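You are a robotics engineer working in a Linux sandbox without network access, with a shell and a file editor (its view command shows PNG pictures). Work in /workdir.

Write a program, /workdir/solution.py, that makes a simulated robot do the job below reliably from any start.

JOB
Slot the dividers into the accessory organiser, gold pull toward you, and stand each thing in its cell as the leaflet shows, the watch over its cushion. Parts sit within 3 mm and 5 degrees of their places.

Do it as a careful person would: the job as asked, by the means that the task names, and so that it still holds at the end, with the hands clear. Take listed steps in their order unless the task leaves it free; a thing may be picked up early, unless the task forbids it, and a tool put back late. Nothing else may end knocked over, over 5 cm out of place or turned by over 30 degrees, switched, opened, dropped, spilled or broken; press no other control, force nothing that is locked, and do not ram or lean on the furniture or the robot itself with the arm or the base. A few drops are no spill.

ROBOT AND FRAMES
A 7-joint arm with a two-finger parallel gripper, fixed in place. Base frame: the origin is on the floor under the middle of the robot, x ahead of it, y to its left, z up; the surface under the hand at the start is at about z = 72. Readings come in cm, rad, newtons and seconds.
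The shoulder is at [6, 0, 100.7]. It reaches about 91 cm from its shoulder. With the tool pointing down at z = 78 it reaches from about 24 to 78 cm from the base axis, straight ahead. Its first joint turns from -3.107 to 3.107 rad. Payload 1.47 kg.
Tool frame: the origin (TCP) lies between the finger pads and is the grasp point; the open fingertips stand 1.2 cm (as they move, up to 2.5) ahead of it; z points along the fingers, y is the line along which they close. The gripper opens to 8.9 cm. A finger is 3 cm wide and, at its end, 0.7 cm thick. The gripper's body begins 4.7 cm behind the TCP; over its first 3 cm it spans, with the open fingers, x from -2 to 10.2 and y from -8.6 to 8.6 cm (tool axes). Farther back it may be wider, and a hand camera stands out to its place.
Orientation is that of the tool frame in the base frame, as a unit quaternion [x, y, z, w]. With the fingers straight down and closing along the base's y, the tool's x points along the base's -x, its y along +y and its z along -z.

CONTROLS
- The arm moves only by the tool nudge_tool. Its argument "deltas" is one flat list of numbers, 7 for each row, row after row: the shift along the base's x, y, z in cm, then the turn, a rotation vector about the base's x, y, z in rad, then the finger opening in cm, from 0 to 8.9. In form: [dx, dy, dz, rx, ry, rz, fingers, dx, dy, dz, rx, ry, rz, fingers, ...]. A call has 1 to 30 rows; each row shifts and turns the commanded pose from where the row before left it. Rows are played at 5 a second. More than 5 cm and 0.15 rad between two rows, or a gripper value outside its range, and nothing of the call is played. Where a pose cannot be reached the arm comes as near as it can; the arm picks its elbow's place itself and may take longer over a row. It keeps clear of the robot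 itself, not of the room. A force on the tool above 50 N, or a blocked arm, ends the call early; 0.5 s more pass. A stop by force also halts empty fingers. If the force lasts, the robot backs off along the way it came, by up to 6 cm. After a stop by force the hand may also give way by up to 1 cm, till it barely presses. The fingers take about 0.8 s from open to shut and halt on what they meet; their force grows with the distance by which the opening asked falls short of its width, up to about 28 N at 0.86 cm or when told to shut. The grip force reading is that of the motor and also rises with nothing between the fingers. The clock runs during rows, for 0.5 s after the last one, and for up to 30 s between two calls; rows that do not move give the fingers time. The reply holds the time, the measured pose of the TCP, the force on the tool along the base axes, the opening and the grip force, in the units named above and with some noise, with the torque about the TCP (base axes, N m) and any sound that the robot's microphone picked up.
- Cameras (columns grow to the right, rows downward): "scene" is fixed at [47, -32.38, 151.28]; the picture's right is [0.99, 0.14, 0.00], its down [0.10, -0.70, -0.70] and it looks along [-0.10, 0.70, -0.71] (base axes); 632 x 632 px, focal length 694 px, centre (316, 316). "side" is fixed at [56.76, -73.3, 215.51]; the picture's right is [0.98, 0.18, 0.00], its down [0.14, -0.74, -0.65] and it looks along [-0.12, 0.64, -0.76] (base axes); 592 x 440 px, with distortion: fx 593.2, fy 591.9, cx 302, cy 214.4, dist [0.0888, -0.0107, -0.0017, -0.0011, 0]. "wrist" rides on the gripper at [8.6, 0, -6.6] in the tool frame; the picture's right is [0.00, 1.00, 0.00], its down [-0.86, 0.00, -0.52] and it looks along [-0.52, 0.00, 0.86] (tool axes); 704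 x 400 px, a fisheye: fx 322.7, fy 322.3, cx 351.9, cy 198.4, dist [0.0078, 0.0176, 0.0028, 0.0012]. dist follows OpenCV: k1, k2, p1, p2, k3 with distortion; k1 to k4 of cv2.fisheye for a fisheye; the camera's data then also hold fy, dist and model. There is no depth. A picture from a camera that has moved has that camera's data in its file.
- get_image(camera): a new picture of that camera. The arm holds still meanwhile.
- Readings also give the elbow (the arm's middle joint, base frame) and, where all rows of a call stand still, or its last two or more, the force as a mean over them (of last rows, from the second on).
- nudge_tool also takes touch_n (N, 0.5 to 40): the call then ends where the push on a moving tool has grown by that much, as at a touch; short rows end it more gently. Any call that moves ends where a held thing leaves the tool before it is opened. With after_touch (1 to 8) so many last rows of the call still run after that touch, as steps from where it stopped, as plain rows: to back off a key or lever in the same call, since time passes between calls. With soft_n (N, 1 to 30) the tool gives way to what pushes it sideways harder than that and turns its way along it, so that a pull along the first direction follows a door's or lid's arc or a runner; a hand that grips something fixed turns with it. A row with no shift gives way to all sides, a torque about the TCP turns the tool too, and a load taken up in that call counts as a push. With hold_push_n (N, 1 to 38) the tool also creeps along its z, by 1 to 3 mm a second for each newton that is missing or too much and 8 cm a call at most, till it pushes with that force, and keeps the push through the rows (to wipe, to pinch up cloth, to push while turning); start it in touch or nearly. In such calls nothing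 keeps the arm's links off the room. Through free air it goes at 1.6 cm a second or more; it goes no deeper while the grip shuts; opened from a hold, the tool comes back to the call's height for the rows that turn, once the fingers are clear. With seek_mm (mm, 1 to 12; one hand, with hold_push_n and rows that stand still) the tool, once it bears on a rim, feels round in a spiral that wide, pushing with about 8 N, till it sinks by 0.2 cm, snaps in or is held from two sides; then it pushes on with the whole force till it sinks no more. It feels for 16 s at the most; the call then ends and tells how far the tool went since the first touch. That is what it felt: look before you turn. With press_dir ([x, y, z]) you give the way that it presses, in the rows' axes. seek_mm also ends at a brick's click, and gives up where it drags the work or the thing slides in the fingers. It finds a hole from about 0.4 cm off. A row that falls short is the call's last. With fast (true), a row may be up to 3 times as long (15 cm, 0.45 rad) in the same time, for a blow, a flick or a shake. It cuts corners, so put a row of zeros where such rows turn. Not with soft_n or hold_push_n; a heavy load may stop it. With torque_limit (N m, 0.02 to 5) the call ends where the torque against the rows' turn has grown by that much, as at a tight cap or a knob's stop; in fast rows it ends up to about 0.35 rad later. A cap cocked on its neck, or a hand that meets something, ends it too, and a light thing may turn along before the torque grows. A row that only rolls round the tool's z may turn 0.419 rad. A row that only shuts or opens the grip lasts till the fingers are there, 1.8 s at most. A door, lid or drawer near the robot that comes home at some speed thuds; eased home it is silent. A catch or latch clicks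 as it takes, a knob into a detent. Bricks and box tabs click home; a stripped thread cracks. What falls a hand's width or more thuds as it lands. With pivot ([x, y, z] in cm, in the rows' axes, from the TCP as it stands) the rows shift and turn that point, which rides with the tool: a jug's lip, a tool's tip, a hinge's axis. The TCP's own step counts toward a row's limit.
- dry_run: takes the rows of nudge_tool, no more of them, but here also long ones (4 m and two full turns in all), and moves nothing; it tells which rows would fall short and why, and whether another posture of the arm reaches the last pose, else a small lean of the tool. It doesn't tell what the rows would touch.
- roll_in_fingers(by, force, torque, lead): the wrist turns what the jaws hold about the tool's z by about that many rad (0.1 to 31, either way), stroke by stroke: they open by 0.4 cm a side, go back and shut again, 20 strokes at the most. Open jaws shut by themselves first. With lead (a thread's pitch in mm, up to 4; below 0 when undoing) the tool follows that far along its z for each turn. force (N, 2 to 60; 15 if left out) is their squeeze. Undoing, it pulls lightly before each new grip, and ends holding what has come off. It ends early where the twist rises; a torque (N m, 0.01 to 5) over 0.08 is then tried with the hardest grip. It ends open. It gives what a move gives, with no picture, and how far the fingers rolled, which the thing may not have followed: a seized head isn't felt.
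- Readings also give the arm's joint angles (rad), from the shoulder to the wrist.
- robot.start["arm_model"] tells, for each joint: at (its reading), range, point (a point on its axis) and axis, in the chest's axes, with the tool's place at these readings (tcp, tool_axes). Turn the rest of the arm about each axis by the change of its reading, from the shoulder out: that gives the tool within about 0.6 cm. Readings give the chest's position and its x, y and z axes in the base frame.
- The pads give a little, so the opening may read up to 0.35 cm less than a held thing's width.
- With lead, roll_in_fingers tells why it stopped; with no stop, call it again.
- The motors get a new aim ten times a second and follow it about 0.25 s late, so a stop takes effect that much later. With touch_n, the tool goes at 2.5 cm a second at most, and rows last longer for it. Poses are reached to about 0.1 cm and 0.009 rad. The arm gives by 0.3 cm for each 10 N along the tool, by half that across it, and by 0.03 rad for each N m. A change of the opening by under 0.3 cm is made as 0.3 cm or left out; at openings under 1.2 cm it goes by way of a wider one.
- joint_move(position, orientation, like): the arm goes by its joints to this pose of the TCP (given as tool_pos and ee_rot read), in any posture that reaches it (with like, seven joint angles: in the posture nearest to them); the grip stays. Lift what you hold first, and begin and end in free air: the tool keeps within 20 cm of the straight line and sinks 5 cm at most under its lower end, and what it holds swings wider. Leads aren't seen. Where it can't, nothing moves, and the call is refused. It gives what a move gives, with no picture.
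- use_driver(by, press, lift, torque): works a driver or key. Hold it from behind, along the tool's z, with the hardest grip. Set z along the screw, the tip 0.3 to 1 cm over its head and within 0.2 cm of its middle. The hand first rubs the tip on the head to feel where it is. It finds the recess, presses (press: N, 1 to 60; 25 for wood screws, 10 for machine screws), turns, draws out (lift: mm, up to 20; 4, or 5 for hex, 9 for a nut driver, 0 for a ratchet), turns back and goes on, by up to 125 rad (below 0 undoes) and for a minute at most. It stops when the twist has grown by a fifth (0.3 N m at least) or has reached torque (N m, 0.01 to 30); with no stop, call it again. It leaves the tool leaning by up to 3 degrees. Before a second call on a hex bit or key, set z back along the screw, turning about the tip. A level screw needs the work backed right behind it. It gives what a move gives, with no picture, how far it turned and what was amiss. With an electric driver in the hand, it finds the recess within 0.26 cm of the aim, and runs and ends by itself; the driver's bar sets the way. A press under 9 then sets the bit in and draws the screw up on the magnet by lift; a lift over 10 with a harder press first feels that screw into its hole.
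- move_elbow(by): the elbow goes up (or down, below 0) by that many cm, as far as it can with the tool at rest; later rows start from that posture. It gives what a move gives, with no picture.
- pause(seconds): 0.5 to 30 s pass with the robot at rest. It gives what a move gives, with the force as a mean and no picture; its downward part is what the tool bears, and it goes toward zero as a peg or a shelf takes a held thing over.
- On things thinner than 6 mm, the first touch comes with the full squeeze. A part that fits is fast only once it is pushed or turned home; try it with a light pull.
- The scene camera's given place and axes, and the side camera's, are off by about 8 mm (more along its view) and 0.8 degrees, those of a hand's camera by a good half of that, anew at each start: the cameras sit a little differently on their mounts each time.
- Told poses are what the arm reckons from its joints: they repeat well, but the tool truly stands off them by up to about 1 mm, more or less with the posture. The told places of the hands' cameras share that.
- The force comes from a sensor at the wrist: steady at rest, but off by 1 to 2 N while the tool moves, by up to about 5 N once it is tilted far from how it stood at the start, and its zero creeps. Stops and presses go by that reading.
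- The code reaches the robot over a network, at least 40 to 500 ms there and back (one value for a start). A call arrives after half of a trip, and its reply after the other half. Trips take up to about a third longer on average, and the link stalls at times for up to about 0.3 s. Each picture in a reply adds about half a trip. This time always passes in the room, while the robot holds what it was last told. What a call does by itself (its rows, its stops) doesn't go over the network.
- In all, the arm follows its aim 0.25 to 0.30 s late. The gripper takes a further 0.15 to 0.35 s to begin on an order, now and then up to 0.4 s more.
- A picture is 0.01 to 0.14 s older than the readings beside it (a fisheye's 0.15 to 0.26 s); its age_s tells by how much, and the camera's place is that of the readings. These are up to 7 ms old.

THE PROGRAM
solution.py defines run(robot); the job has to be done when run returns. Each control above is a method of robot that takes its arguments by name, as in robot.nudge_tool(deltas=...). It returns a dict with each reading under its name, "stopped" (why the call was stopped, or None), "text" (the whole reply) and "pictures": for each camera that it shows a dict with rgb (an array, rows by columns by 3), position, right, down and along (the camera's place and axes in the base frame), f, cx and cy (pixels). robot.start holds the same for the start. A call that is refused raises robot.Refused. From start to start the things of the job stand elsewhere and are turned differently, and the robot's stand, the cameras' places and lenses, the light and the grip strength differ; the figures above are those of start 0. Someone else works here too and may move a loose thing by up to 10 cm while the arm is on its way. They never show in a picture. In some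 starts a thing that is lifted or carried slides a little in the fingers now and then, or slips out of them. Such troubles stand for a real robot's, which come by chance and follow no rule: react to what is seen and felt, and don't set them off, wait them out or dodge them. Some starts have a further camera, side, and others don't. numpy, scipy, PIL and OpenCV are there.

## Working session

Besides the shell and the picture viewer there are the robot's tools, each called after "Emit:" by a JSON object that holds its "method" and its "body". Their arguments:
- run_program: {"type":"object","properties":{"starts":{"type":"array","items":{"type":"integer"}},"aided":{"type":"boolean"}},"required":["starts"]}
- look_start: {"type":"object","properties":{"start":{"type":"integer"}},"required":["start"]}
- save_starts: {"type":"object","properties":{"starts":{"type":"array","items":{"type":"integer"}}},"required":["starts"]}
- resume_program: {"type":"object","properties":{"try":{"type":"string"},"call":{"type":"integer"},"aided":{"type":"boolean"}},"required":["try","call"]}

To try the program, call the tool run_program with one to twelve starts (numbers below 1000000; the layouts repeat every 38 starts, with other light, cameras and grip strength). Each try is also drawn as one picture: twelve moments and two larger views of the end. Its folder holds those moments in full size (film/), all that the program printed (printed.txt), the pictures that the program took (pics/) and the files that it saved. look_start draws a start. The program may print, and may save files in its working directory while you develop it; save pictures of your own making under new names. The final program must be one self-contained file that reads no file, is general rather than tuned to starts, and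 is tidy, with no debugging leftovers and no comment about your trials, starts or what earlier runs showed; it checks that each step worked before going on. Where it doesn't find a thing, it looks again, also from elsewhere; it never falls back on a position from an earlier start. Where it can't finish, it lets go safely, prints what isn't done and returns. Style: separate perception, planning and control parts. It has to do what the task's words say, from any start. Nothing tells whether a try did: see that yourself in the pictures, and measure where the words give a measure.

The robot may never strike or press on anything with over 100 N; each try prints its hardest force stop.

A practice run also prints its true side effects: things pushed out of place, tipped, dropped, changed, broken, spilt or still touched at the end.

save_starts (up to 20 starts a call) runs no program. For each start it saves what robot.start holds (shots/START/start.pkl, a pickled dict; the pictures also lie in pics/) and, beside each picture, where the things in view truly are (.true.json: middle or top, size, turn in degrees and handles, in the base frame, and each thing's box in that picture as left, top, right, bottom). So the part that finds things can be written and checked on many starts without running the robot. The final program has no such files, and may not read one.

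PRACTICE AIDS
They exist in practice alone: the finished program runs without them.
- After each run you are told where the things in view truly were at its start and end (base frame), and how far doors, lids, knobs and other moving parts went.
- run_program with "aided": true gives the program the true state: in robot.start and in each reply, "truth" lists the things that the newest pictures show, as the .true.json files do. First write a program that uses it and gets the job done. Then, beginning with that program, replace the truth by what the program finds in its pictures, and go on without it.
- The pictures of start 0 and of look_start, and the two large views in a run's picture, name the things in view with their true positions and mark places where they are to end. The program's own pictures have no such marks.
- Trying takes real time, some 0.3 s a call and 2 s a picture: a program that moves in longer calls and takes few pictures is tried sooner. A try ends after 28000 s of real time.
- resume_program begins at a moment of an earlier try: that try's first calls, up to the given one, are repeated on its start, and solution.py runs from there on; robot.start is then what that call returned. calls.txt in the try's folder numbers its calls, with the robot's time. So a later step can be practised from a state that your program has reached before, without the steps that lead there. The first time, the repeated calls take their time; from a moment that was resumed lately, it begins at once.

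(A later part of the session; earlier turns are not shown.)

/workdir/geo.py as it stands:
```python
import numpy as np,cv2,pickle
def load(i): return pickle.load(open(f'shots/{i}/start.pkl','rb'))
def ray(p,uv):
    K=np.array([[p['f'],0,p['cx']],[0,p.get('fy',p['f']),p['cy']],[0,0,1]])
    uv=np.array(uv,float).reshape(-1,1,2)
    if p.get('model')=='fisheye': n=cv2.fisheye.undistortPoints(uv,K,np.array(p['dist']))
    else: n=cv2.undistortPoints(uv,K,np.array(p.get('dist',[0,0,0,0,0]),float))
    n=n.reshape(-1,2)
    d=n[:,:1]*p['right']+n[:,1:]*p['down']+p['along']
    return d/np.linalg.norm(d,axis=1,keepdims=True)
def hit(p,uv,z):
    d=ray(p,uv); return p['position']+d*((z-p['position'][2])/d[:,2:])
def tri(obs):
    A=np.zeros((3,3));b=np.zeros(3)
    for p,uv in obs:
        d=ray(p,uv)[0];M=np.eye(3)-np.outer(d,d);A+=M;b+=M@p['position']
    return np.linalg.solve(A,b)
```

```bash
cd /workdir && cat src/e_find.py src/f_scene.py
```

```text
class Plan:
    """A square grid of spots on a level plane."""

    def __init__(self, frame, half, pitch):
        self.frame, self.pitch = frame, pitch
        self.xs, self.ys = (np.arange(-h, h + pitch / 2, pitch) for h in half)
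        self.local = np.stack(np.meshgrid(self.xs, self.ys, 0.0), -1)[:, :, 0]

    def points(self, height=0.0):
        return self.frame.apply(self.local + height * Z)

    def look_up(self, view, image, height=0.0):
        """An image's values at the spots, and which of them the view shows."""
        pixels = view.project(self.points(height))
        return view.sample(image, pixels), view.sees(pixels)

    def stamp(self, half, yaw, radius):
        """A turned rectangle as a mask with this grid's pitch."""
        steps = np.arange(-int(radius / self.pitch), int(radius / self.pitch) + 1) * self.pitch
        spots = np.stack(np.meshgrid(steps, steps), -1) @ turn(yaw * Z)[:2, :2]
        return np.clip((half - np.abs(spots)).min(-1) / self.pitch + 0.5, 0, 1).astype(np.float32)


def find_board(views, shoulder, table_height):
    """The felt board: a blue oblong amid wood. Its +y side is the one away from the robot."""
    plan = Plan(Pose(p=(*shoulder[:2], table_height + BOARD_THICKNESS)), (120, 120), 1.0)
    blue, seen = np.zeros((2, *plan.local.shape[:2]), np.float32)
    within_reach = np.linalg.norm(plan.local, axis=2) < 90
    for view in views:
        colour, shown = plan.look_up(view, view.colours(1.0))
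        blueness = colour[..., 2] - colour[..., 1]
        if (shown & within_reach).sum() > 500:
            low, high = np.percentile(blueness[shown & within_reach], (10, 90))
            blue += shown * np.tanh(3 * (blueness - (low + high) / 2) / (high - low + 0.1))
            seen += shown
    blue /= np.maximum(seen, 1)
    best = Body(BOARD, plan.frame, -1.0)
    for yaw in np.arange(0, 180, 1.5) * DEG:
        inner, edge, outer = (plan.stamp(BOARD_HALF + grow, yaw, 53) for grow in (-4.0, -0.5, 3.0))
        kernel = inner / inner.sum() + (edge - inner) / (edge - inner).sum() - 2 * (outer - edge) / (outer - edge).sum()
        match = cv2.filter2D(blue, -1, kernel / 4, borderType=cv2.BORDER_CONSTANT) * within_reach
        if match.max() > best.score:
            centre = plan.points()[np.unravel_index(match.argmax(), match.shape)]
            away = turn(yaw * Z)[:, 1] @ (centre - shoulder) > 0
            best = Body(BOARD, Pose.flat(*centre, yaw if away else yaw - np.pi), float(match.max()))
    return best


def felt_colour(views, board):
    plan = Plan(board.pose, FELT_HALF, 1.0)
    return np.median(np.vstack([colour[shown] for colour, shown in (plan.look_up(v, v.colours()) for v in views)]), 0)


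def find_leaflet(views, cloud, board):
    """The leaflet's stand behind the board: its plane from the cloud of spots, its ends from its edges."""
    spots = board.pose.local(cloud) + BOARD_THICKNESS * Z
    foot = spots[:, 1] - spots[:, 2] * np.tan(LEAFLET_LEAN)
    raised = (spots[:, 2] > 3) & (spots[:, 2] < 26) & (np.abs(spots[:, 0]) < 50) & (foot > 10) & (foot < 40)
    if raised.sum() < 20:
        return None
    counts, edges = np.histogram(foot[raised], 30, (10, 40))
    line = (0.0, edges[counts.argmax()] + 0.5)
    for slack in (1.5, 1.0, 0.6, 0.6):
        on_sheet = raised & (np.abs(foot - np.polyval(line, spots[:, 0])) < slack)
        line = np.polyfit(spots[on_sheet, 0], foot[on_sheet], 1)
    guesses = [Body(LEAFLET_SHEET, board.pose @ Pose.flat(x, np.polyval(line, x), -BOARD_THICKNESS, np.arctan(line[0])))
               for x in np.percentile(spots[on_sheet, 0], (2, 98)).mean() + np.arange(-4, 5, 2)]
    best = max((fit_body(g, views, freedom_of(g, 0.7, 0, 0, 0.01)) for g in guesses), key=lambda b: b.score)
    return Body(LEAFLET_STAND, best.pose, best.score)


def ground_under(board, points, margin=0.0):
    """The height of the board or of the table under points."""
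    on_board = np.all(np.abs(board.pose.local(points)[..., :2]) < BOARD_HALF + margin, -1)
    return board.pose.p[2] - BOARD_THICKNESS * ~on_board


class Finder:
    """Finds parts anywhere on the table: likely spots by colour in all views at once, then fits of their edges."""

    def __init__(self, views, board):
        self.views, self.board = views, board
        self.plan = Plan(board.pose @ Pose(p=(5, 5, 0)), (65, 33), 0.4)
        self._pixels = {}

    def evidence(self, material, height):
        """For each spot of a level slice, how well the views agree that the material is there."""
        if height not in self._pixels:
            pixels = [v.project(self.plan.points(height)).astype(np.float32) for v in self.views]
            self._pixels[height] = [(p, v.sees(p)) for p, v in zip(pixels, self.views)]
        total = sum(np.log(v.sample(v.likeness(material), p) + 0.15) * shown
                    for v, (p, shown) in zip(self.views, self._pixels[height]))
        return np.exp((total + 0.7 * np.log(0.15)) / (sum(shown for _, shown in self._pixels[height]) + 0.7))

    def spots(self, kind, height, count, taken=()):
        """The spots and turns at which a slice looks most like the kind's cross-section."""
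        evidence = self.evidence(kind.solids[0].material, height).astype(np.float32)
        reach = self.plan.pitch * np.ceil(kind.reach / self.plan.pitch + 5)
        grid = Plan(Pose(), (reach, reach), self.plan.pitch)
        best, best_yaw = np.full(evidence.shape, -1.0), np.zeros(evidence.shape)
        for yaw in np.arange(0, 180, 2.0) * DEG if kind.symmetry == 2 else [0.0]:
            points = Pose.flat(0, 0, -0.9, yaw).local(grid.local)
            away = np.min([s.distance(points) for s in kind.solids], 0)
            if kind.bore:
                away = np.maximum(away, kind.bore - np.linalg.norm(points[..., :2], axis=-1))
            inside, around = away < 0.1, (away > 0.9) & (away < 1.9)
            match = cv2.filter2D(evidence, -1, (inside / inside.sum() - around / around.sum()).astype(np.float32))
            best_yaw[match > best], best = yaw, np.maximum(match, best)
        points, found = self.plan.points(height), []
        for body in taken:
            if (kind, body.kind) != (WATCH, CUSHION):
                near = np.linalg.norm(points - body.middle, axis=2) < body.kind.reach + 1
                away = np.min([s.distance(body.pose.local(points[near])) for s in body.kind.solids], 0)
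                best[near] = np.where(away < (0.3 if kind.symmetry == 2 else 1.2), -1, best[near])
        for _ in range(count):
            k = np.unravel_index(best.argmax(), best.shape)
            found.append((best[k], points[k], self.board.pose.yaw + best_yaw[k]))
            off = Pose.flat(*points[k], found[-1][2]).local(points)
            best[(np.abs(off[..., 0]) < max(3, kind.reach)) & (np.abs(off[..., 1]) < 3)] = -1
        return found

    def resting_poses(self, kind, spot, yaw, level):
        """The ways in which a part may stand, lean or lie at a spot."""
        upright = Pose.flat(*spot[:2], level, yaw)
        if kind.symmetry == 2:
            return [upright]
        poses = [upright.turned(a * DEG * Z) for a in ((0, 30, 60) if kind.symmetry == 4 else (0,))]
        local = self.board.pose.local(spot)[:2]
        overhang = np.abs(local) - BOARD_HALF
        for k in np.flatnonzero(np.abs(overhang) < 3):
            lean = 16 * DEG * np.cross(Z, self.board.pose.R[:, k] * np.sign(local[k]))
            middle = np.array([*spot[:2], self.board.pose.p[2] - 0.45])
            poses += [Pose(p.R, middle).turned(lean) for p in poses if p.tilt < 0.01]
        if not kind.bore:
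            main = kind.solids[0]
            for a in np.arange(0, 360, 30) * DEG:
                R = turn(a * Z) @ turn(np.pi / 2 * Y)
                poses.append(Pose(R, np.array([*spot[:2], level + main.points[:, 1].max()]) - R @ main.centre))
        return poses

    def fit_at(self, kind, spot, yaw, level, blockers):
        views = best_views(self.views, spot, 6)
        guesses = [Body(kind, pose) for pose in self.resting_poses(kind, spot, yaw, level)]
        guesses = sorted((fit_body(g, views, loose(g), blockers, (2.0,), 1, 8.0) for g in guesses), key=credit)
        return max((fit_body(g, self.views, loose(g), blockers, (1.5, 1.0)) for g in guesses[-3:]), key=credit)

    def find(self, kind, blockers, heights=(0.6,)):
        """The best fitting body of a kind; its score tells whether it is really there."""
        heights = (2.2,) if kind.symmetry == 2 else heights
        spots = sorted(((*s, h) for h in heights for s in self.spots(kind, h, 8, blockers)), key=lambda s: -s[0])
        best = Body(kind, self.board.pose, -1.0)
        for strength, spot, yaw, height in spots[:8]:
            if best.score > (SURE_FIT if strength > 0.6 * spots[0][0] else FAIR_FIT):
                break
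            level = ground_under(self.board, spot) if height < 3 else self.board.pose.p[2] + height - 0.6
            fit = self.fit_at(kind, spot, yaw, level, blockers)
            best = max(best, fit, key=credit) if fit.seen > 0.8 else best
        return stand_level(face_right_way(best, self.views, blockers), self.views, blockers)


SURE_FIT, FAIR_FIT, POOR_FIT = 0.75, 0.55, 0.42


def credit(body):
    """A fit's score, with the odds that most things stand upright."""
    return body.score - 0.08 * (body.pose.tilt > 35 * DEG)


def best_views(views, point, count):
    """The nearest views that show a point."""
    showing = [v for v in views if v.sees(v.project(point[None]))[0]]
    return sorted(showing, key=lambda v: np.linalg.norm(v.eye - point))[:count]


def loose(body, share=1.0):
    """How far a body's pose may be off when only its spot is known."""
    if body.kind is TRAY:
        return share * freedom_of(body, 0.6, 0.15, 0, 0.04)
    if body.kind.symmetry == 2:
        return share * np.column_stack([freedom_of(body, 0.5, 0.2, 0, 0.03), np.r_[0, 0, 0, 0.08 * body.pose.R[:, 0]]])
    return share * freedom_of(body, 0.5, 0.35, 0.14, 0.25)


def face_right_way(body, views, blockers):
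    """Settle which way a pull, a buckle or a watch face points."""
    if body.kind is TRAY:
        trays = [Body(TRAY, body.pose.turned(k * np.pi * Z), body.score, body.seen) for k in (0, 1)]
        pulls = [Body(PULL, tray.pose) for tray in trays]
        scores = [fit_body(p, views, freedom_of(p, 0.05, 0.1, 0, 0), [body, *blockers], (), 1, 2.0).score for p in pulls]
        return trays[int(np.argmax(scores))]
    if body.kind.symmetry != 1:
        return body
    guesses = [Body(body.kind, body.pose @ Pose.flat(0, 0, 0, a)) for a in np.arange(0, 360, 20) * DEG]
    guesses = [fit_body(g, views, freedom_of(g, 0.1, 0.05, 0.02, 0.12), blockers, (1.0,), 1, 4.0) for g in guesses]
    best = max(guesses, key=lambda b: b.score)
    return fit_body(best, views, loose(best, 0.3), blockers, (), 3, 3.0)


def stand_level(body, views, blockers):
    """Fit a thing that seems almost upright once more, as quite upright."""
    if body.kind.symmetry == 2 or body.pose.tilt > 7 * DEG:
        return body
    level = Body(body.kind, body.pose.levelled(body.middle))
    return fit_body(level, views, freedom_of(level, 0.1, 0.1, 0, 0.05), blockers, (), 3, 3.0)


class Scene:
    """What is known of the table. parts[k] is the part of the leaflet's step k, or None while it is lost."""

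    def __init__(self):
        self.mount_error, self.balance = np.zeros(6), np.zeros(3)
        self.board = self.leaflet = self.tray = None
        self.holders = []
        self.parts = [None] * len(LEAFLET_STEPS)

    def bodies(self, *without):
        return [b for b in (self.leaflet, self.tray, *self.holders, *self.parts) if b and b not in without]

    def blockers(self, body):
        """The bodies that may hide some of a body."""
        return [b for b in self.bodies(body) if np.linalg.norm(b.middle - body.middle) < b.kind.reach + body.kind.reach + 14]

    def goal(self, step):
        return self.tray.pose @ LEAFLET_STEPS[step][1]

    def misfit(self, step):
        """How far a part is from its place, level and in height, and by what angle."""
        part, goal = self.parts[step], self.goal(step)
        off = goal.local(part.middle) - part.kind.middle
        return np.linalg.norm(off[:2]), abs(off[2]), part.pose.gap_to(nearest_alike(part, goal))[1]

    def in_organiser(self, body):
        return bool(np.all(np.abs(self.tray.pose.local(body.middle)[:2]) < TRAY_HALF))

    def calibrate(self, views, shoulder):
        """Find the camera's mounting, the board and the leaflet from views all over the table."""
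        self.mount_error, cloud = calibrate_mount(views)
        for view in views:
            view.correct(self.mount_error, self.balance)
        board = find_board(views, shoulder, self.board.pose.p[2] - BOARD_THICKNESS)
        self.balance = felt_colour(views, board)
        for view in views:
            view.correct(self.mount_error, self.balance)
        self.board = fit_body(board, views, freedom_of(board, 0.7, 0.4, 0, 0.015))
        self.leaflet = find_leaflet(views, cloud, self.board)
        return self.board.score > FAIR_FIT and self.leaflet is not None

    def search(self, views):
        """Look through the views for all that is lost."""
        finder = Finder(views, self.board)
        if self.tray is None:
            tray = finder.find(TRAY, [b for b in self.bodies() if b is self.leaflet])
            self.tray = tray if tray.score > POOR_FIT else None
        lost = [k for k, part in enumerate(self.parts) if part is None]
        # Pale things come last: sunlit felt and other things in the shade can look like them.
        for k in sorted(lost, key=lambda k: LEAFLET_STEPS[k][0].pale):
            kind = LEAFLET_STEPS[k][0]
            part = finder.find(kind, self.bodies(), (0.6, 4.0) if self.holders else (0.6,))
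            self.parts[k] = part if part.score > (FAIR_FIT if kind.symmetry == 2 else POOR_FIT) else None
        if not self.holders:
            self.holders = [Body(HOLDERS, p.pose) for p in self.parts if p and p.kind.symmetry == 2]

    def refit(self, body, views, thorough=False):
        """Measure a body afresh near where it was. Tells whether the views show it there."""
        blockers = self.blockers(body)
        fit = fit_body(body, views, loose(body, 0.7), blockers, (2.5, 1.2), 3, 4.0)
        if thorough and body.kind.symmetry != 2:
            if fit.score < SURE_FIT:
                ground = fit.pose.apply(fit.kind.points)[:, 2].min()
                fit = max(fit, Finder(views, self.board).fit_at(body.kind, fit.middle, 0.0, ground, blockers), key=credit)
            fit = face_right_way(fit, views, blockers)
        fit = stand_level(fit, views, blockers)
        if fit.score > POOR_FIT:
            body.pose, body.score = fit.pose, fit.score
        return fit.score > POOR_FIT

    def check_others(self, views, *without):
        """Follow up every body that the views should show plainly and that is no longer where it was."""
        for body in [b for b in (self.tray, *self.parts) if b and b not in without]:
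            near = [v for v in views if np.linalg.norm(v.eye - body.middle) < 35 + body.kind.reach]
            fit = fit_body(body, near, loose(body, 0.3), self.blockers(body), (), 1)
            if fit.seen > 0.8 and fit.score < POOR_FIT and not self.refit(body, near):
                self.lose(body)

    def lose(self, body):
        self.tray = None if body is self.tray else self.tray
        self.parts = [None if part is body else part for part in self.parts]


def nearest_alike(body, pose):
    """Of the poses in which the body looks the same as at the given one, the nearest to its own."""
    spin = (pose.inv() @ body.pose).yaw
    if body.kind.symmetry:
        spin -= wrap(spin, 2 * np.pi / body.kind.symmetry)
    return pose @ Pose.flat(0, 0, 0, spin)
```

```bash
cd /workdir && cat src/g_reach.py src/h_grasp.py
```

```text
# ======================================================================================
# Planning
# ======================================================================================

def pointing_down(heading):
    """Tool orientation with the fingers straight down and the camera on the heading's side."""
    return turn(heading * Z) @ np.diag([1.0, -1, -1])


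def lean_and_heading(R):
    lean = swing(-Z, R[:, 2])
    upright = turn(-lean) @ R
    return lean, np.arctan2(upright[1, 0], upright[0, 0])


class Kinematics:
    """Which tool poses the arm reaches with its elbow up, and the straight ways between them."""

    def __init__(self, start):
        model = start['arm_model']
        chest = Pose(np.array(start['chest axes']).T, start['chest position'])
        self.zero = np.array(model['at'])
        self.axes, self.points = np.array(model['axis']) @ chest.R.T, chest.apply(model['point'])
        self.tool = chest @ Pose(np.array(model['tool_axes']).T, model['tcp'])
        self.shoulder = self.points[1]
        self.low, self.high = (np.array(model['range']) + (0.2, -0.2)).T
        self.low[3:6], self.high[4] = (0.7, -1.4, 0.15), 1.4  # keep off the stretched elbow and the straight wrist

    def bearing(self, point):
        return np.arctan2(point[1] - self.shoulder[1], point[0] - self.shoulder[0])

    def inward(self, point):
        return unit((self.shoulder - point) * (1, 1, 0))

    def forward(self, joints):
        R, p = np.tile(np.eye(3), (len(joints), 1, 1)), np.zeros((len(joints), 3))
        axes, points = [], []
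        for axis, point, angle in zip(self.axes, self.points, (joints - self.zero).T):
            axes.append(R @ axis)
            points.append(R @ point + p)
            R = R @ Rotation.from_rotvec(np.outer(angle, axis)).as_matrix()
            p = points[-1] - R @ point
        return R @ self.tool.R, R @ self.tool.p + p, np.stack(axes, 1), np.stack(points, 1)

    def solve(self, poses):
        """Joint angles for tool poses, and which of the poses are reached."""
        goal_R, goal_p = np.array([q.R for q in poses]), np.array([q.p for q in poses])
        joints = np.tile([0, 0, 0, 1.5, 0, 1.4, 0.0], (len(poses), 1))
        joints[:, 0] = self.bearing((goal_p - 20 * goal_R[:, :, 2]).T)
        joints[:, 6] = wrap(joints[:, 0] - np.arctan2(goal_R[:, 1, 0] + goal_R[:, 0, 1], goal_R[:, 0, 0] - goal_R[:, 1, 1]))
        free = [0, 1, 3, 4, 5, 6]
        for _ in range(16):
            R, p, axes, points = self.forward(joints)
            error = np.hstack([(goal_p - p) / 30, Rotation.from_matrix(goal_R @ R.transpose(0, 2, 1)).as_rotvec()])
            slope = np.concatenate([np.cross(axes, p[:, None] - points) / 30, axes], 2)[:, free]
            step = np.linalg.solve(slope @ slope.transpose(0, 2, 1) + 2e-3 * np.eye(6), slope @ error[..., None])[..., 0]
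            joints[:, free] += step / np.maximum(np.abs(step).max(1, keepdims=True) / 0.4, 1)
        joints[:, 6] = wrap(joints[:, 6])
        off_base = np.linalg.norm(goal_p[:, :2] - self.shoulder[:2], axis=1) > 20
        return joints, (np.abs(error).max(1) < 3e-3) & off_base & np.all((joints > self.low) & (joints < self.high), 1)

    def reaches(self, poses):
        return self.solve(poses)[1]

    def line(self, a, b, step=4.5, angle=0.14):
        """Poses from a on to b, turning the way that keeps the last joint within its range."""
        (lean_a, heading_a), (lean_b, heading_b) = lean_and_heading(a.R), lean_and_heading(b.R)
        spin = wrap(heading_b - heading_a)
        if abs(spin) > 0.3:
            bearing_a, bearing_b = self.bearing(a.p - 20 * a.R[:, 2]), self.bearing(b.p - 20 * b.R[:, 2])
            spin = wrap(bearing_b - bearing_a) - wrap(bearing_b - heading_b) + wrap(bearing_a - heading_a)
        count = int(np.ceil(max(np.linalg.norm(b.p - a.p) / step, np.hypot(spin, np.linalg.norm(lean_b - lean_a)) / angle, 1)))
        while True:
            poses = [Pose(turn(lean_a + t * (lean_b - lean_a)) @ pointing_down(heading_a + t * spin), a.p + t * (b.p - a.p))
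                     for t in np.arange(1, count + 1) / count]
            if all(q.gap_to(r)[1] <= angle + 0.005 for q, r in zip([a] + poses, poses)):
                return poses
            count += 1


FULL_OPENING = 8.9
CARRY_HEIGHT = 9.0  # over the board: above the tallest thing


class Shape:
    """Several solids that move as one, set up for quick distances."""

    def __init__(self, solids):
        most = max(len(s.planes) for s in solids)
        planes = np.array([np.resize(s.planes, (most, 4)) for s in solids]).transpose(1, 0, 2)
        self.normals, self.offsets = planes[..., :3].reshape(-1, 3), planes[..., 3, None]
        self.corners = np.vstack([s.points for s in solids])
        self.low, self.high = self.corners.min(0) - 2, self.corners.max(0) + 2

    def distance(self, pose, points):
        """From the shape at a pose to the nearest of the points; 2 if none is nearer."""
        local = pose.local(points)
        local = local[np.all((local > self.low) & (local < self.high), 1)].astype(np.float32)
        planes = (self.normals @ local.T).reshape(*self.offsets.shape[:2], -1) + self.offsets
        return float(planes.max(0).min(initial=2.0))


@cache
def _hand(opening):
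    wrist = Solid(np.vstack([circle(r, z, 8) for r, z in ((6.5, -8.5), (6.5, -30))]))
    return Shape([*finger_solids(opening), box((-2.2, 2.2), (-4.3, 4.3), (-9, -4.7)),
                  box((0, 10.2), (-2.5, 2.5), (-10, -4.7)), wrist])


def hand(opening):
    return _hand(round(min(opening, FULL_OPENING) * 20) / 20)


@cache
def crate(kind):
    return Shape([box(*zip(kind.points.min(0), kind.points.max(0)))])


@dataclass(eq=False)
class Grasp:
    tool: Pose  # in the part's frame
    width: float
    cost: float = 0.0


@cache
def grasp_families(kind):
    """All grasps of a kind, best first. Those of one family differ only by a turn that leaves the part alike."""
    families = []
    alike = 1 if kind is TRAY else kind.symmetry or 24
    for hold in kind.holds:
        tip, sides = fingertip_lead(hold.width), hold.sides or 24
        axis = np.arange(hold.low + 0.025, hold.high, 0.05)[:, None] * Z
        for pitch in np.arange(-84, 85, 12) * DEG:
            R = pointing_down(0) @ turn(pitch * Y)
            for height in np.arange(hold.high + 0.15, hold.low + 0.6, -0.45 if pitch else -0.225):
                tool = Pose(R, height * Z - (tip - 1) * R[:, 2])
                x, _, z = tool.local(axis).T
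                bearing = 0.05 * np.sum((np.abs(x) < 1.4) & (z < tip) & (z > tip - 3.8))
                if bearing < 0.75:
                    continue
                cost = hold.cost + (pitch / 0.7) ** 2 + 1.2 * max(0, 1.8 - bearing) + 0.1 * max(0, 2.6 - bearing)
                for first in range(max(1, sides // alike)):
                    tools = [hold.axis @ Pose.flat(0, 0, 0, 2 * np.pi * k / sides) @ tool
                             for k in range(first, sides, max(1, sides // alike))]
                    if all(hand(hold.width + 0.3).distance(tools[0] @ Pose(p=d * Z), kind.skin) > 0.02 for d in (0.4, -2)):
                        families.append([Grasp(t, hold.width, cost) for t in tools])
    return sorted(families, key=lambda family: family[0].cost)


class Room:
    """What the hand has to keep clear of."""

    def __init__(self, board, bodies):
        self.board = board
        self.points = np.vstack([body.skin for body in bodies])

    def around(self, point, radius):
        near = Room.__new__(Room)
        near.board, near.points = self.board, self.points[np.linalg.norm(self.points - point, axis=1) < radius]
        return near

    def headroom(self, shape, pose):
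        corners = pose.apply(shape.corners)
        return (corners[:, 2] - ground_under(self.board, corners, 0.6)).min()

    def clearance(self, shape, pose):
        return min(shape.distance(pose, self.points), self.headroom(shape, pose))


@dataclass
class Contact:
    """The hand at a part that is picked up or set down."""
    grasp: Grasp
    tool: Pose
    opening: float
    leeway: float
    cost: float


class Site:
    """A part's pose, now or to come, with the ways in which the hand can get at it there."""

    def __init__(self, kinematics, room, kind, pose, grasps, least=0.2):
        self.room, self.kind, self.pose, self.least = room.around(pose.p, 42), kind, pose, least
        self.safe = room.board.pose.p[2] + CARRY_HEIGHT
        self.rise = max(self.safe - pose.apply(kind.points)[:, 2].min(), 3.0)
        grasps = [g for g in grasps if pose.R[2] @ g.tool.R[:, 2] < -np.cos(62 * DEG)]
        self.reached, self.rated = set(), {}
        if grasps:
            tools = [pose @ g.tool for g in grasps]
            joints, reached = kinematics.solve(tools + [self.withdrawn(t) for t in tools] + [self.lifted(t) for t in tools])
            reached = reached.reshape(3, -1).all(0) & (np.ptp(joints.reshape(3, -1, 7), axis=0).max(1) < 1.3)
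            self.reached = {g for g, ok in zip(grasps, reached) if ok}

    def withdrawn(self, tool):
        return tool @ Pose(p=-Z * np.clip((self.safe + 1.5 - tool.p[2]) / -tool.R[2, 2], 4.0, 12.0))

    def lifted(self, tool):
        return tool.shifted(self.rise * Z)

    def contact(self, grasp):
        """The safest opening for a grasp here, or None if there is none."""
        if grasp not in self.rated:
            self.rated[grasp] = self._rate(grasp) if grasp in self.reached else None
        return self.rated[grasp]

    def _rate(self, grasp):
        tool, shut = self.pose @ grasp.tool, hand(grasp.width)
        headroom = self.room.headroom(shut, tool)
        if headroom < 0.25 or shut.distance(tool, self.room.points) < self.least:
            return None
        leeway, opening = -1.0, None
        for gap in (1.1, 0.6, 0.35, 0.2, 0.1):
            if gap > leeway:
                spread = hand(grasp.width + 2 * gap)
                free = min(spread.distance(tool, self.room.points), gap, 2 * self.room.headroom(spread, tool) + 0.2)
                if free > leeway:
                    leeway, opening = free, min(grasp.width + 2 * gap, FULL_OPENING)
        on_the_way = [(hand(opening), tool @ Pose(p=-3 * Z)), (hand(opening), self.withdrawn(tool)),
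                      (shut, tool.shifted(3 * Z)), (shut, self.lifted(tool))]
        if leeway < self.least or any(s.distance(p, self.room.points) < min(leeway, 0.4) - 0.05 for s, p in on_the_way):
            return None
        lean = np.arccos(-tool.R[2, 2].clip(-1, 1))
        cost = (lean / 0.7) ** 2 + 2.5 * max(0, 0.5 - leeway) + 0.3 * max(0, 1.0 - leeway) + 1.5 * max(0, 0.5 - headroom)
        return Contact(grasp, tool, opening, leeway, cost)

    def best(self, family, prefer=None):
        """The best contact of a family of grasps, rather one with the tool turned as preferred."""
        def cost(contact):
            return contact.cost + (0.0 if prefer is None else 0.03 * (3 - np.trace(prefer.T @ contact.tool.R)))
        return min(filter(None, map(self.contact, family)), key=cost, default=None)


@dataclass
class Transfer:
    """Take a part from one site to another."""
    body: Body
    source: Site
    take: Contact
    target: Site
    put: Contact
    final: bool = True

    @property
    def cost(self):
        return self.take.grasp.cost + self.take.cost + self.put.cost
```

```bash
cd /workdir && cat src/i_plan.py x4.py p1.py dev.py build.py
```

```text
# Views all over the board: the camera's x and y on it, then heading, pitch and roll in degrees.
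# The spread of turns and leans is what shows how the camera sits on its mount.
SURVEY = [(-32, -6, 160, 20, 0), (-20, 6, 90, 20, 0), (-4, -14, -20, -15, 0), (2, 10, 90, 35, 0),
          (14, -18, -10, 0, 30), (22, -8, 30, 20, 0), (24, 18, 90, 25, 0), (48, 10, 90, 10, 30),
          (48, -4, 10, -10, 0), (36, -14, 170, 15, -30), (26, 4, 190, 20, 0), (6, -2, 170, -15, 0)]
SURVEY_HEIGHT = 29.0  # over the board: above the leaflet


class Planner:
    def __init__(self, kinematics, scene):
        self.kinematics, self.scene = kinematics, scene

    def room(self, *without):
        return Room(self.scene.board, self.scene.bodies(*without))

    # ---- where to look from

    def survey_poses(self, shift=(0, 0)):
        board, poses = self.scene.board.pose, []
        for x, y, heading, pitch, roll in SURVEY:
            R = pointing_down(board.yaw + heading * DEG) @ turn(pitch * DEG * Y) @ turn(roll * DEG * X)
            place = board.apply((x + shift[0], y + shift[1], SURVEY_HEIGHT)) - R @ CAMERA_MOUNT.p * (1, 1, 0)
            tries = [Pose(R, place + d * self.kinematics.inward(place)) for d in (0, 4, -4, 8, -8, 12, -12, 16, 20, 24, 28)]
            poses += [pose for pose, ok in zip(tries, self.kinematics.reaches(tries)) if ok][:1]
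        return poses

    def viewpoint(self, target, heading, offset):
        """A free tool pose with the camera as near as may be to an offset (ahead, aside, up) from a target."""
        wish, tries = target + turn(heading * Z) @ offset, []
        for pull, rise, spin, off_axis in itertools.product((0, 3, 6, 10, 15, -5, -10), (0, 5), (0, 25, -25, 55, -55, 90, -90, 140, -140), (None, 36)):
            eye = wish + pull * self.kinematics.inward(wish) + rise * Z
            upright = pointing_down(heading + spin * DEG)
            x, y, z = (target - eye) @ upright
            fore, side = np.arctan2(-x, z), np.arctan2(y, np.hypot(x, z))
            pitch = (np.clip(fore, 14 * DEG, 32 * DEG) if off_axis is None else off_axis * DEG) - fore
            R = upright @ turn(pitch * Y) @ turn((np.clip(side, -0.5, 0.5) - side) * X)
            tries.append((abs(pull) / 5 + rise / 4 + abs(spin) / 60 + abs(pitch), Pose(R, eye - R @ CAMERA_MOUNT.p)))
        poses = [pose for _, pose in sorted(tries, key=lambda t: t[0])]
        room, spread = self.room(), hand(FULL_OPENING)
        low = self.scene.board.pose.p[2] + CARRY_HEIGHT - 0.5
        return next((pose for pose, ok in zip(poses, self.kinematics.reaches(poses))
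                     if ok and pose.apply(spread.corners)[:, 2].min() > low and room.clearance(spread, pose) > 1.5), None)

    def close_views(self, body, heading=None):
        """Poses from which to measure a body, with the camera's side toward the heading if there is one."""
        outward = self.kinematics.bearing(body.middle)
        if body.kind is TRAY:
            offsets = [(13, 9, 23), (13, -9, 23), (1, 0, 25)]
            heading = self.scene.board.pose.yaw + np.pi / 2 if heading is None else heading
        elif body.kind.symmetry == 2:
            offsets = [(9, 6, 19), (-3, -6, 19)]
            heading = outward + wrap(body.pose.yaw + np.pi / 2 - outward, np.pi)
        else:
            offsets = [(5.5, 7.5, 17.5), (5.5, -7.5, 17.5)]
        poses = [self.viewpoint(body.middle, outward if heading is None else heading, np.array(o, float)) for o in offsets]
        return [pose for pose in poses if pose]

    # ---- how to get there

    def route(self, start, end, opening, load=None):
        """Poses that lead from start to end through free air. A load is a body with its pose in the tool frame."""
        room, shapes = self.room(*([load[0]] if load else [])), [(hand(opening), Pose())]
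        if load:
            shapes.append((crate(load[0].kind), load[1]))

        def clearance(pose):
            return min(room.clearance(shape, pose @ place) for shape, place in shapes)

        def stepped_back(pose, rise, pull):
            lean = lean_and_heading(pose.R)[0] * min(pull / 16, 1)
            return pose.turned(-lean).shifted(rise * Z + pull * self.kinematics.inward(pose.p))
        needed, rated = min(1.3, clearance(start), clearance(end)) - 0.05, []
        for rise, pull in ((0, 0), (3, 0), (3, 6), (7, 3), (7, 12), (3, -8), (14, 8), (14, 20), (20, 14)):
            stops = [start, stepped_back(start, rise, pull), stepped_back(end, rise, pull), end] if rise else [start, end]
            poses = [pose for a, b in zip(stops, stops[1:]) for pose in self.kinematics.line(a, b)]
            joints, _ = self.kinematics.solve(poses)
            beyond = np.mean((joints[:, 3] < 0.55) | (joints[:, 3] > 3.05) | (np.abs(joints[:, 6]) > 3.0))
            flaw = 5 * max(0, needed - min(map(clearance, poses))) + 3 * beyond
            if not flaw:
                return poses
            rated.append((flaw + 0.01 * rise, poses))
        return min(rated, key=lambda r: r[0])[1]

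    # ---- how to move a part

    def site(self, body, pose, least, grasps=None):
        grasps = grasps or [grasp for family in grasp_families(body.kind) for grasp in family]
        return Site(self.kinematics, self.room(body), body.kind, pose, grasps, least)

    def between(self, body, source, target, limit=np.inf):
        """The cheapest transfer between two sites."""
        best, away = None, pointing_down(self.scene.board.pose.yaw + np.pi / 2)
        for family in grasp_families(body.kind):
            if family[0].cost >= (best.cost if best else limit):
                break
            if source.reached.isdisjoint(family) or not (put := target.best(family, away)):
                continue
            if family[0].cost + put.cost < (best.cost if best else limit):
                take = source.best(family, pointing_down(self.kinematics.bearing(body.middle)))
                if take and take.grasp.cost + take.cost + put.cost < (best.cost if best else limit):
                    best = Transfer(body, source, take, target, put)
        return best

    def free_spots(self, body, count):
        """Level spots on the board with room all round, in easy reach and rather near the body."""
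        plan = Plan(self.scene.board.pose, BOARD_HALF - 3.5, 1.0)
        spots = plan.points().reshape(-1, 3)
        free = KDTree(self.room(body).points[:, :2]).query(spots[:, :2])[0]
        range_off = np.abs(np.linalg.norm((spots - self.kinematics.shoulder)[:, :2], axis=1) - 48)
        merit = np.minimum(free, 8) - 0.2 * np.maximum(range_off - 10, 0) - 0.02 * np.linalg.norm(spots - body.middle, axis=1)
        merit[(free < 3.8) | np.all(np.abs(self.scene.tray.pose.local(spots)[:, :2]) < TRAY_HALF, 1)] = -np.inf
        chosen = []
        while len(chosen) < count and merit.max() > -np.inf:
            chosen.append(spots[merit.argmax()])
            merit[np.linalg.norm(spots - chosen[-1], axis=1) < 6] = -np.inf
        return chosen

    def staging_sites(self, body, grasps=None):
        turns = {0: (0,), 4: (0, 45), 1: (0, 50, -50, 100, -100)}.get(body.kind.symmetry, ())
        for spot in self.free_spots(body, 4):
            for angle in turns:
                yield self.site(body, Pose.flat(*spot, self.scene.tray.pose.yaw + angle * DEG), 0.3, grasps)

    def transfer(self, step):
        """The next move toward a step's goal: straight there, by way of a free spot, or a neighbour out of the way."""
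        body = self.scene.parts[step]
        source = self.site(body, body.pose, 0.0 if self.scene.in_organiser(body) else 0.2)
        target = self.site(body, self.scene.goal(step), 0.0)
        direct = self.between(body, source, target)
        if direct and (direct.cost < 4.5 or body.kind.symmetry == 2):
            return direct
        best, best_cost = direct, direct.cost if direct else np.inf
        for k, stage in enumerate(self.staging_sites(body)):
            onward = self.between(body, stage, target, best_cost - 1.5)
            first = onward and self.between(body, source, stage, best_cost - 1.5 - onward.cost)
            if first:
                best, best_cost, first.final = first, first.cost + onward.cost + 1.5, False
            if best and k >= 2:
                break
        return best or self.clearing(body)

    def clearing(self, body):
        """A move that takes a neighbour out of the way."""
        others = [p for p in self.scene.parts if p and p is not body and not self.scene.in_organiser(p)]
        for other in sorted(others, key=lambda p: np.linalg.norm(p.middle - body.middle))[:3]:
            if np.linalg.norm(other.middle - body.middle) < 12:
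                source = self.site(other, other.pose, 0.2)
                for stage in self.staging_sites(other):
                    if np.linalg.norm(stage.pose.p - body.middle) > 12 and (move := self.between(other, source, stage)):
                        move.final = False
                        return move
        return None

    # ---- how to turn the organiser

    def turning(self):
        """A grip on a wall and the tool poses that turn the organiser's pull toward the robot, just off the board."""
        tray, board = self.scene.tray, self.scene.board.pose
        room, start = self.room(tray), board.inv() @ tray.pose
        points = board.local(room.points)

        def margin(states, lift):
            flat = np.unique((points[(points[:, 2] > lift - 0.8) & (points[:, 2] < lift + 5), :2] * 2).round() / 2, axis=0)
            x, y = (flat[np.abs(flat[:, 0]) < 32] - states[:, None, :2]).transpose(2, 0, 1)
            c, s = np.cos(states[:, 2:]), np.sin(states[:, 2:])
            u, v = np.abs(c * x + s * y), c * y - s * x
            walls = np.maximum(u - TRAY_HALF[0], np.abs(v) - TRAY_HALF[1])
            return np.minimum(walls, np.maximum(u - 2.1, np.abs(v + TRAY_HALF[1]) - 1.3)).min(1, initial=9.0)

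        def sweep(*stops):
            return np.vstack([np.linspace(a, b, 2 + int(max(np.linalg.norm((b - a)[:2]) / 2, abs(b - a)[2] / 0.1)))[1:]
                              for a, b in itertools.pairwise(np.array(stops, float))])
        spots = np.array(list(itertools.product(np.arange(-8, 8.1), np.arange(-8, 6.1), [0])))
        end = spots[np.argmax(np.minimum(margin(spots, 0), 5) - 0.25 * np.linalg.norm(spots - Y, axis=1))]
        source = self.site(tray, tray.pose, 0.2)
        takes = sorted(filter(None, map(source.contact, source.reached)), key=lambda t: t.cost + t.grasp.cost)[:40]
        for lift, yaw in itertools.product((0.5, 4.0, CARRY_HEIGHT), (start.yaw, start.yaw - np.copysign(2 * np.pi, start.yaw))):
            first = (*start.p[:2], yaw)
            ways = [sweep(first, (x, y, a * yaw), (x, y, (1 - a) * yaw), end) for x, y, _ in spots[::2] for a in (1, 0.75, 0.5)]
            least = min(1.2, margin(np.array([first]), lift)[0] - 0.3)
            margins = [margin(way, lift).min() for way in ways]
            best = int(np.argmax([min(m, 2.5) - 0.01 * len(way) for m, way in zip(margins, ways)]))
            if margins[best] < least:
                continue
            for take in takes:
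                tools = [board @ Pose.flat(x, y, start.p[2] + lift, a) @ take.grasp.tool for x, y, a in ways[best]]
                joints, reached = self.kinematics.solve([take.tool, *tools])
                if (reached.all() and np.abs(np.diff(joints, axis=0)).max() < 1
                        and all(room.clearance(hand(TRAY_WALL), tool) > 0.7 for tool in tools)):
                    return source, take, lift, tools
        return None
import pickle
def run(robot):
    K=Kinematics(robot.start)
    st={'r':robot.start}
    def pose(): return Pose(Rotation.from_quat(st['r']['ee_rot']).as_matrix(),st['r']['tool_pos'])
    def rows(goal,grip=8.9,still=2):
        a=pose();out=[]
        for b in K.line(a,goal):
            out.append([*(b.p-a.p),*turn_vector(b.R@a.R.T),grip]);a=b
        return out+[[0]*6+[grip]]*still
    def go(goal):
        R=rows(goal)
        for k in range(0,len(R),30): st['r']=robot.nudge_tool(deltas=[float(x) for r in R[k:k+30] for x in r])
    B=find_board([View(v) for k,v in robot.start['pictures'].items() if k!='wrist'],K.shoulder,72).pose
    shots=[]
    def aim(eye,heading,pitch,roll):
        R=pointing_down(B.yaw+(90+heading)*DEG)@turn(pitch*DEG*Y)@turn(roll*DEG*X)
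        p=B.apply([*eye,0])-R@CAMERA_MOUNT.p; p[2]=102
        inward=unit((K.shoulder-p)*[1,1,0])
        c=[Pose(R,p+d*inward) for d in (0,4,-4,8,-8,12,-12,16,20,24,28)]
        ok=K.reaches(c)
        return c[int(np.argmax(ok))] if ok.any() else None
    for eye,h,pitch,roll in [((-32,-6),70,20,0),((-20,6),0,20,0),((-4,-14),-110,-15,0),((2,10),0,35,0),((14,-18),-100,0,30),((22,-8),-60,20,0),((24,18),0,25,0),((48,10),0,10,30),((48,-4),-80,-10,0),((32,-20),80,5,-30),((30,4),100,20,0),((6,-2),80,-15,0)]:
        g=aim(eye,h,pitch,roll)
        if g is None: print('no',eye);continue
        go(g)
        q,ok=K.solve([g])
        d=pose().gap_to(g)
        if abs(st['r']['joint angles'][6]-q[0][6])>0.3:
            old=st['r']
            st['r']=robot.joint_move(position=old['tool_pos'],orientation=old['ee_rot'],like=[float(x) for x in q[0]])
            print('jm',old['joint angles'][2],st['r']['joint angles'][2],round(st['r']['time']-old['time'],1),np.round(pose().gap_to(g),3))
            go(g)
        if d[0]>0.3 or d[1]>0.02: print(eye,np.round(d,3))
        im=robot.get_image(camera='wrist')
        shots.append(dict(pic=im['pictures']['wrist'],truth=im.get('truth'),width=st['r']['width']))
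    print(st['r']['time'])
    pickle.dump(dict(shots=shots,start=robot.start),open('survey.pkl','wb'))
from dev import *
from geo import load
from tr import truth
def scene_of(i):
    T=truth(i);S=Scene();S.board=Body(BOARD,true_board(T).shifted(0));S.board.pose=S.board.pose@Pose(p=(0,0.2,0))
    known=None
    for r in RUNS:
        if r.endswith(f'start{i}'): known=prepared(r)
    lf=[t for t in T if t['name']=='leaflet']
    S.leaflet=Body(LEAFLET_STAND,S.board.pose@Pose(p=(0,21,-0.9)))
    if known:
        B=known[3];S.leaflet=find_leaflet(known[1],known[2],known[4])
    else:
        B=[]
        for t in T:
            if not kind_of(t): continue
            b=true_body(t)
            if t['tilt']>2 and b.kind is not TRAY:
                l=S.board.pose.local(b.middle)[:2];k=np.argmax(abs(l)-BOARD_HALF)
                b.pose=b.pose.turned(t['tilt']*DEG*np.cross(Z,S.board.pose.R[:,k]*np.sign(l[k])),b.middle)
            B.append(b)
        xs=[S.board.pose.local(b.middle) for b in B if b.kind.symmetry!=2];xs=[q[0] for q in xs if q[1]>17]
        if xs and min(xs)<25: S.leaflet.pose=S.leaflet.pose@Pose(p=(min(xs)-25,0,0))
    S.tray=[b for b in B if b.kind is TRAY][0]
    B=sorted(B,key=lambda b:np.linalg.norm(b.middle[:2]))
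    for k,(kind,_) in enumerate(LEAFLET_STEPS):
        c=[b for b in B if b.kind is kind and b not in S.parts];S.parts[k]=c[0] if c else None
    S.holders=[Body(HOLDERS,p.pose) for p in S.parts[:4]]
    return S
if __name__=='__main__':
  for i in eval(sys.argv[1]):
    S=scene_of(i);K=Kinematics(load(i));P=Planner(K,S);t0=time.time();out=f'{i}:'
    r=P.turning()
    if r is None: out+=' NO TURN';S.tray.pose=S.board.pose
    else: out+=f' turn lift {r[2]} n {len(r[3])} c {r[1].cost+r[1].grasp.cost:.1f}';S.tray.pose=(r[3][-1]@r[1].grasp.tool.inv()).shifted(-r[2]*Z);out+=f' {S.board.pose.local(S.tray.pose.p)[:2].round()}'
    for k in range(14):
        if S.parts[k] is None: out+=' missing';continue
        out+=' |'
        for n in range(4):
            m=P.transfer(k)
            if m is None: out+=f' NONE {S.parts[k].kind.name} {S.board.pose.local(S.parts[k].middle).round()}';S.parts[k].pose=S.goal(k);break
            out+=('' if m.final else ' S' if m.body is S.parts[k] else ' CLEAR')+f' {m.cost:.1f}'
            if len(sys.argv)>2: print(m.body.kind.name,[ (round(c.leeway,2),round(c.opening,2),round(np.arccos(-c.tool.R[2,2]*0.99999)/DEG),round(c.cost,2)) for c in (m.take,m.put)],m.put.grasp.tool.p,round(fingertip_lead(m.put.grasp.width),2),len(P.close_views(m.body)))
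            m.body.pose=m.target.pose
            if m.final: break
    print(out,round(time.time()-t0),flush=True)
import build,pickle,sys,time,types
open('/workdir/tmp/sol.py','w').write(build.text());sys.path.insert(0,'/workdir/tmp')
import sol
from sol import *
from sheet import sheet
np.set_printoptions(precision=2,suppress=True,linewidth=200)
NAMES={'coiled tan belt':0,'amber scent bottle':1,'coiled navy belt':2,'red nail varnish':3,'watch cushion':4,'white nail varnish':5,'purple ring case':6,'green balm pot':7,'teal ring case':8,'gold bangle watch':9}
THINGS=[k for k,_ in LEAFLET_STEPS[4:]]
def kind_of(t):
    n=t['name']
    return THINGS[NAMES[n]] if n in NAMES else {'accessory organiser':TRAY,'long divider':LONG_DIVIDER,'short divider':SHORT_DIVIDER}.get(n)
def true_body(t,kind=None):
    k=kind or kind_of(t);R=turn(t['yaw']*DEG*Z)
    off={'organiser':-0.65,'watch':-0.25}.get(k.name,0)
    return Body(k,Pose(R,np.array(t['centre'])-R@(k.middle+off*Y)))
def overlay(view,bodies,r=None,size=310,at=None,gamma=0.7):
    im=(255*(view.rgb[:,:,::-1]/255.)**gamma).astype('u1')
    if r:
        c=view.project(bodies[0].middle if at is None else at);s=size/(2*r);o=c-r
        im=cv2.warpAffine(im,np.array([[s,0,-o[0]*s],[0,s,-o[1]*s]]),(size,size),flags=cv2.INTER_CUBIC)
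    else:
        s=size;o=np.zeros(2);im=cv2.warpAffine(im,np.array([[s,0,0],[0,s,0.]]),(int(im.shape[1]*s),int(im.shape[0]*s)),flags=cv2.INTER_CUBIC)
    for b in bodies:
        p,_,so,_,_=outline(b.kind,b.pose.local(view.eye),4/322)
        uv=view.project(b.pose.apply(p))
        for q,k,ok in zip(uv,so,view.sees(uv)):
            if ok: cv2.circle(im,((q-o)*s*16).astype(int),14,(0,255,0) if k>=0 else (255,255,0),-1,cv2.LINE_AA,4)
    return im
import os,glob
def survey(run):
    S=pickle.load(open(run+'/survey.pkl','rb'))
    V=[View(s['pic'],s['width']) for s in S['shots']]
    f=run+'/cal.pkl'
    if not os.path.exists(f): pickle.dump(calibrate_mount(V),open(f,'wb'))
    e,cloud=pickle.load(open(f,'rb'))
    for v in V: v.correct(e,np.zeros(3))
    T={}
    for s in S['shots']:
        for t in s['truth'] or []: T[(t['name'],tuple(t['centre']))]=t
    return S['start'],V,cloud,list(T.values()),e
def true_board(T):
    D=[t for t in T if 'divider' in t['name']];yaw=D[0]['yaw']*DEG
    c=np.mean([d['centre'][:2] for d in D],0)+28*np.array([np.cos(yaw),np.sin(yaw)])
    return Pose.flat(*c,72.9,yaw)
def ortho(V,frame,half,pitch):
    P=Plan(frame,half,pitch);A=[]
    for v in V:
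        c,ok=P.look_up(v,v.rgb.astype('f4'));c[~ok]=np.nan;A.append(c)
    return np.nan_to_num(np.nanmedian(A,0))[::-1,:,::-1].astype('u1').copy()
def prepared(run):
    st,V,cloud,T,e=survey(run)
    kinds={k.name:k for k in [TRAY]+[k for k,_ in LEAFLET_STEPS]}
    truth=[Body(kinds[n],Pose(R,p)) for n,R,p in pickle.load(open(run+'/bodies.pkl','rb'))]
    for t in T:
        if kind_of(t) and t['tilt']<2:
            o=true_body(t);k=np.argmin([np.linalg.norm(x.middle-o.middle) for x in truth]);truth[k]=o
    B=Body(BOARD,true_board(T));bal=felt_colour(V,B)
    for v in V: v.correct(e,bal)
    B=fit_body(B,V,freedom_of(B,0.7,0.3,0,0.015))
    return st,V,cloud,truth,B
def err(b,o):
    k=b.kind;d=np.linalg.norm(b.middle-o.middle)
    tilt=np.arccos(np.clip(b.pose.R[:,2]@o.pose.R[:,2],-1,1))/DEG
    sp=0 if not k.symmetry or o.pose.tilt>0.1 else wrap((o.pose.inv()@b.pose).yaw,2*np.pi/(1 if k is TRAY else k.symmetry))/DEG
    return d,tilt,sp
RUNS=[r for r in sorted(glob.glob('runs/*_start*')) if os.path.exists(r+'/bodies.pkl')]
import glob,sys
def text(extra=(),skip=()):
    s=''.join(open(f).read() for f in sorted(glob.glob('/workdir/src/*.py')) if not any(k in f for k in skip))
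    return s+''.join('\n\n'+open(f).read() for f in extra)
if __name__=='__main__':
    open('/workdir/solution.py','w').write(text(sys.argv[1:]))
```

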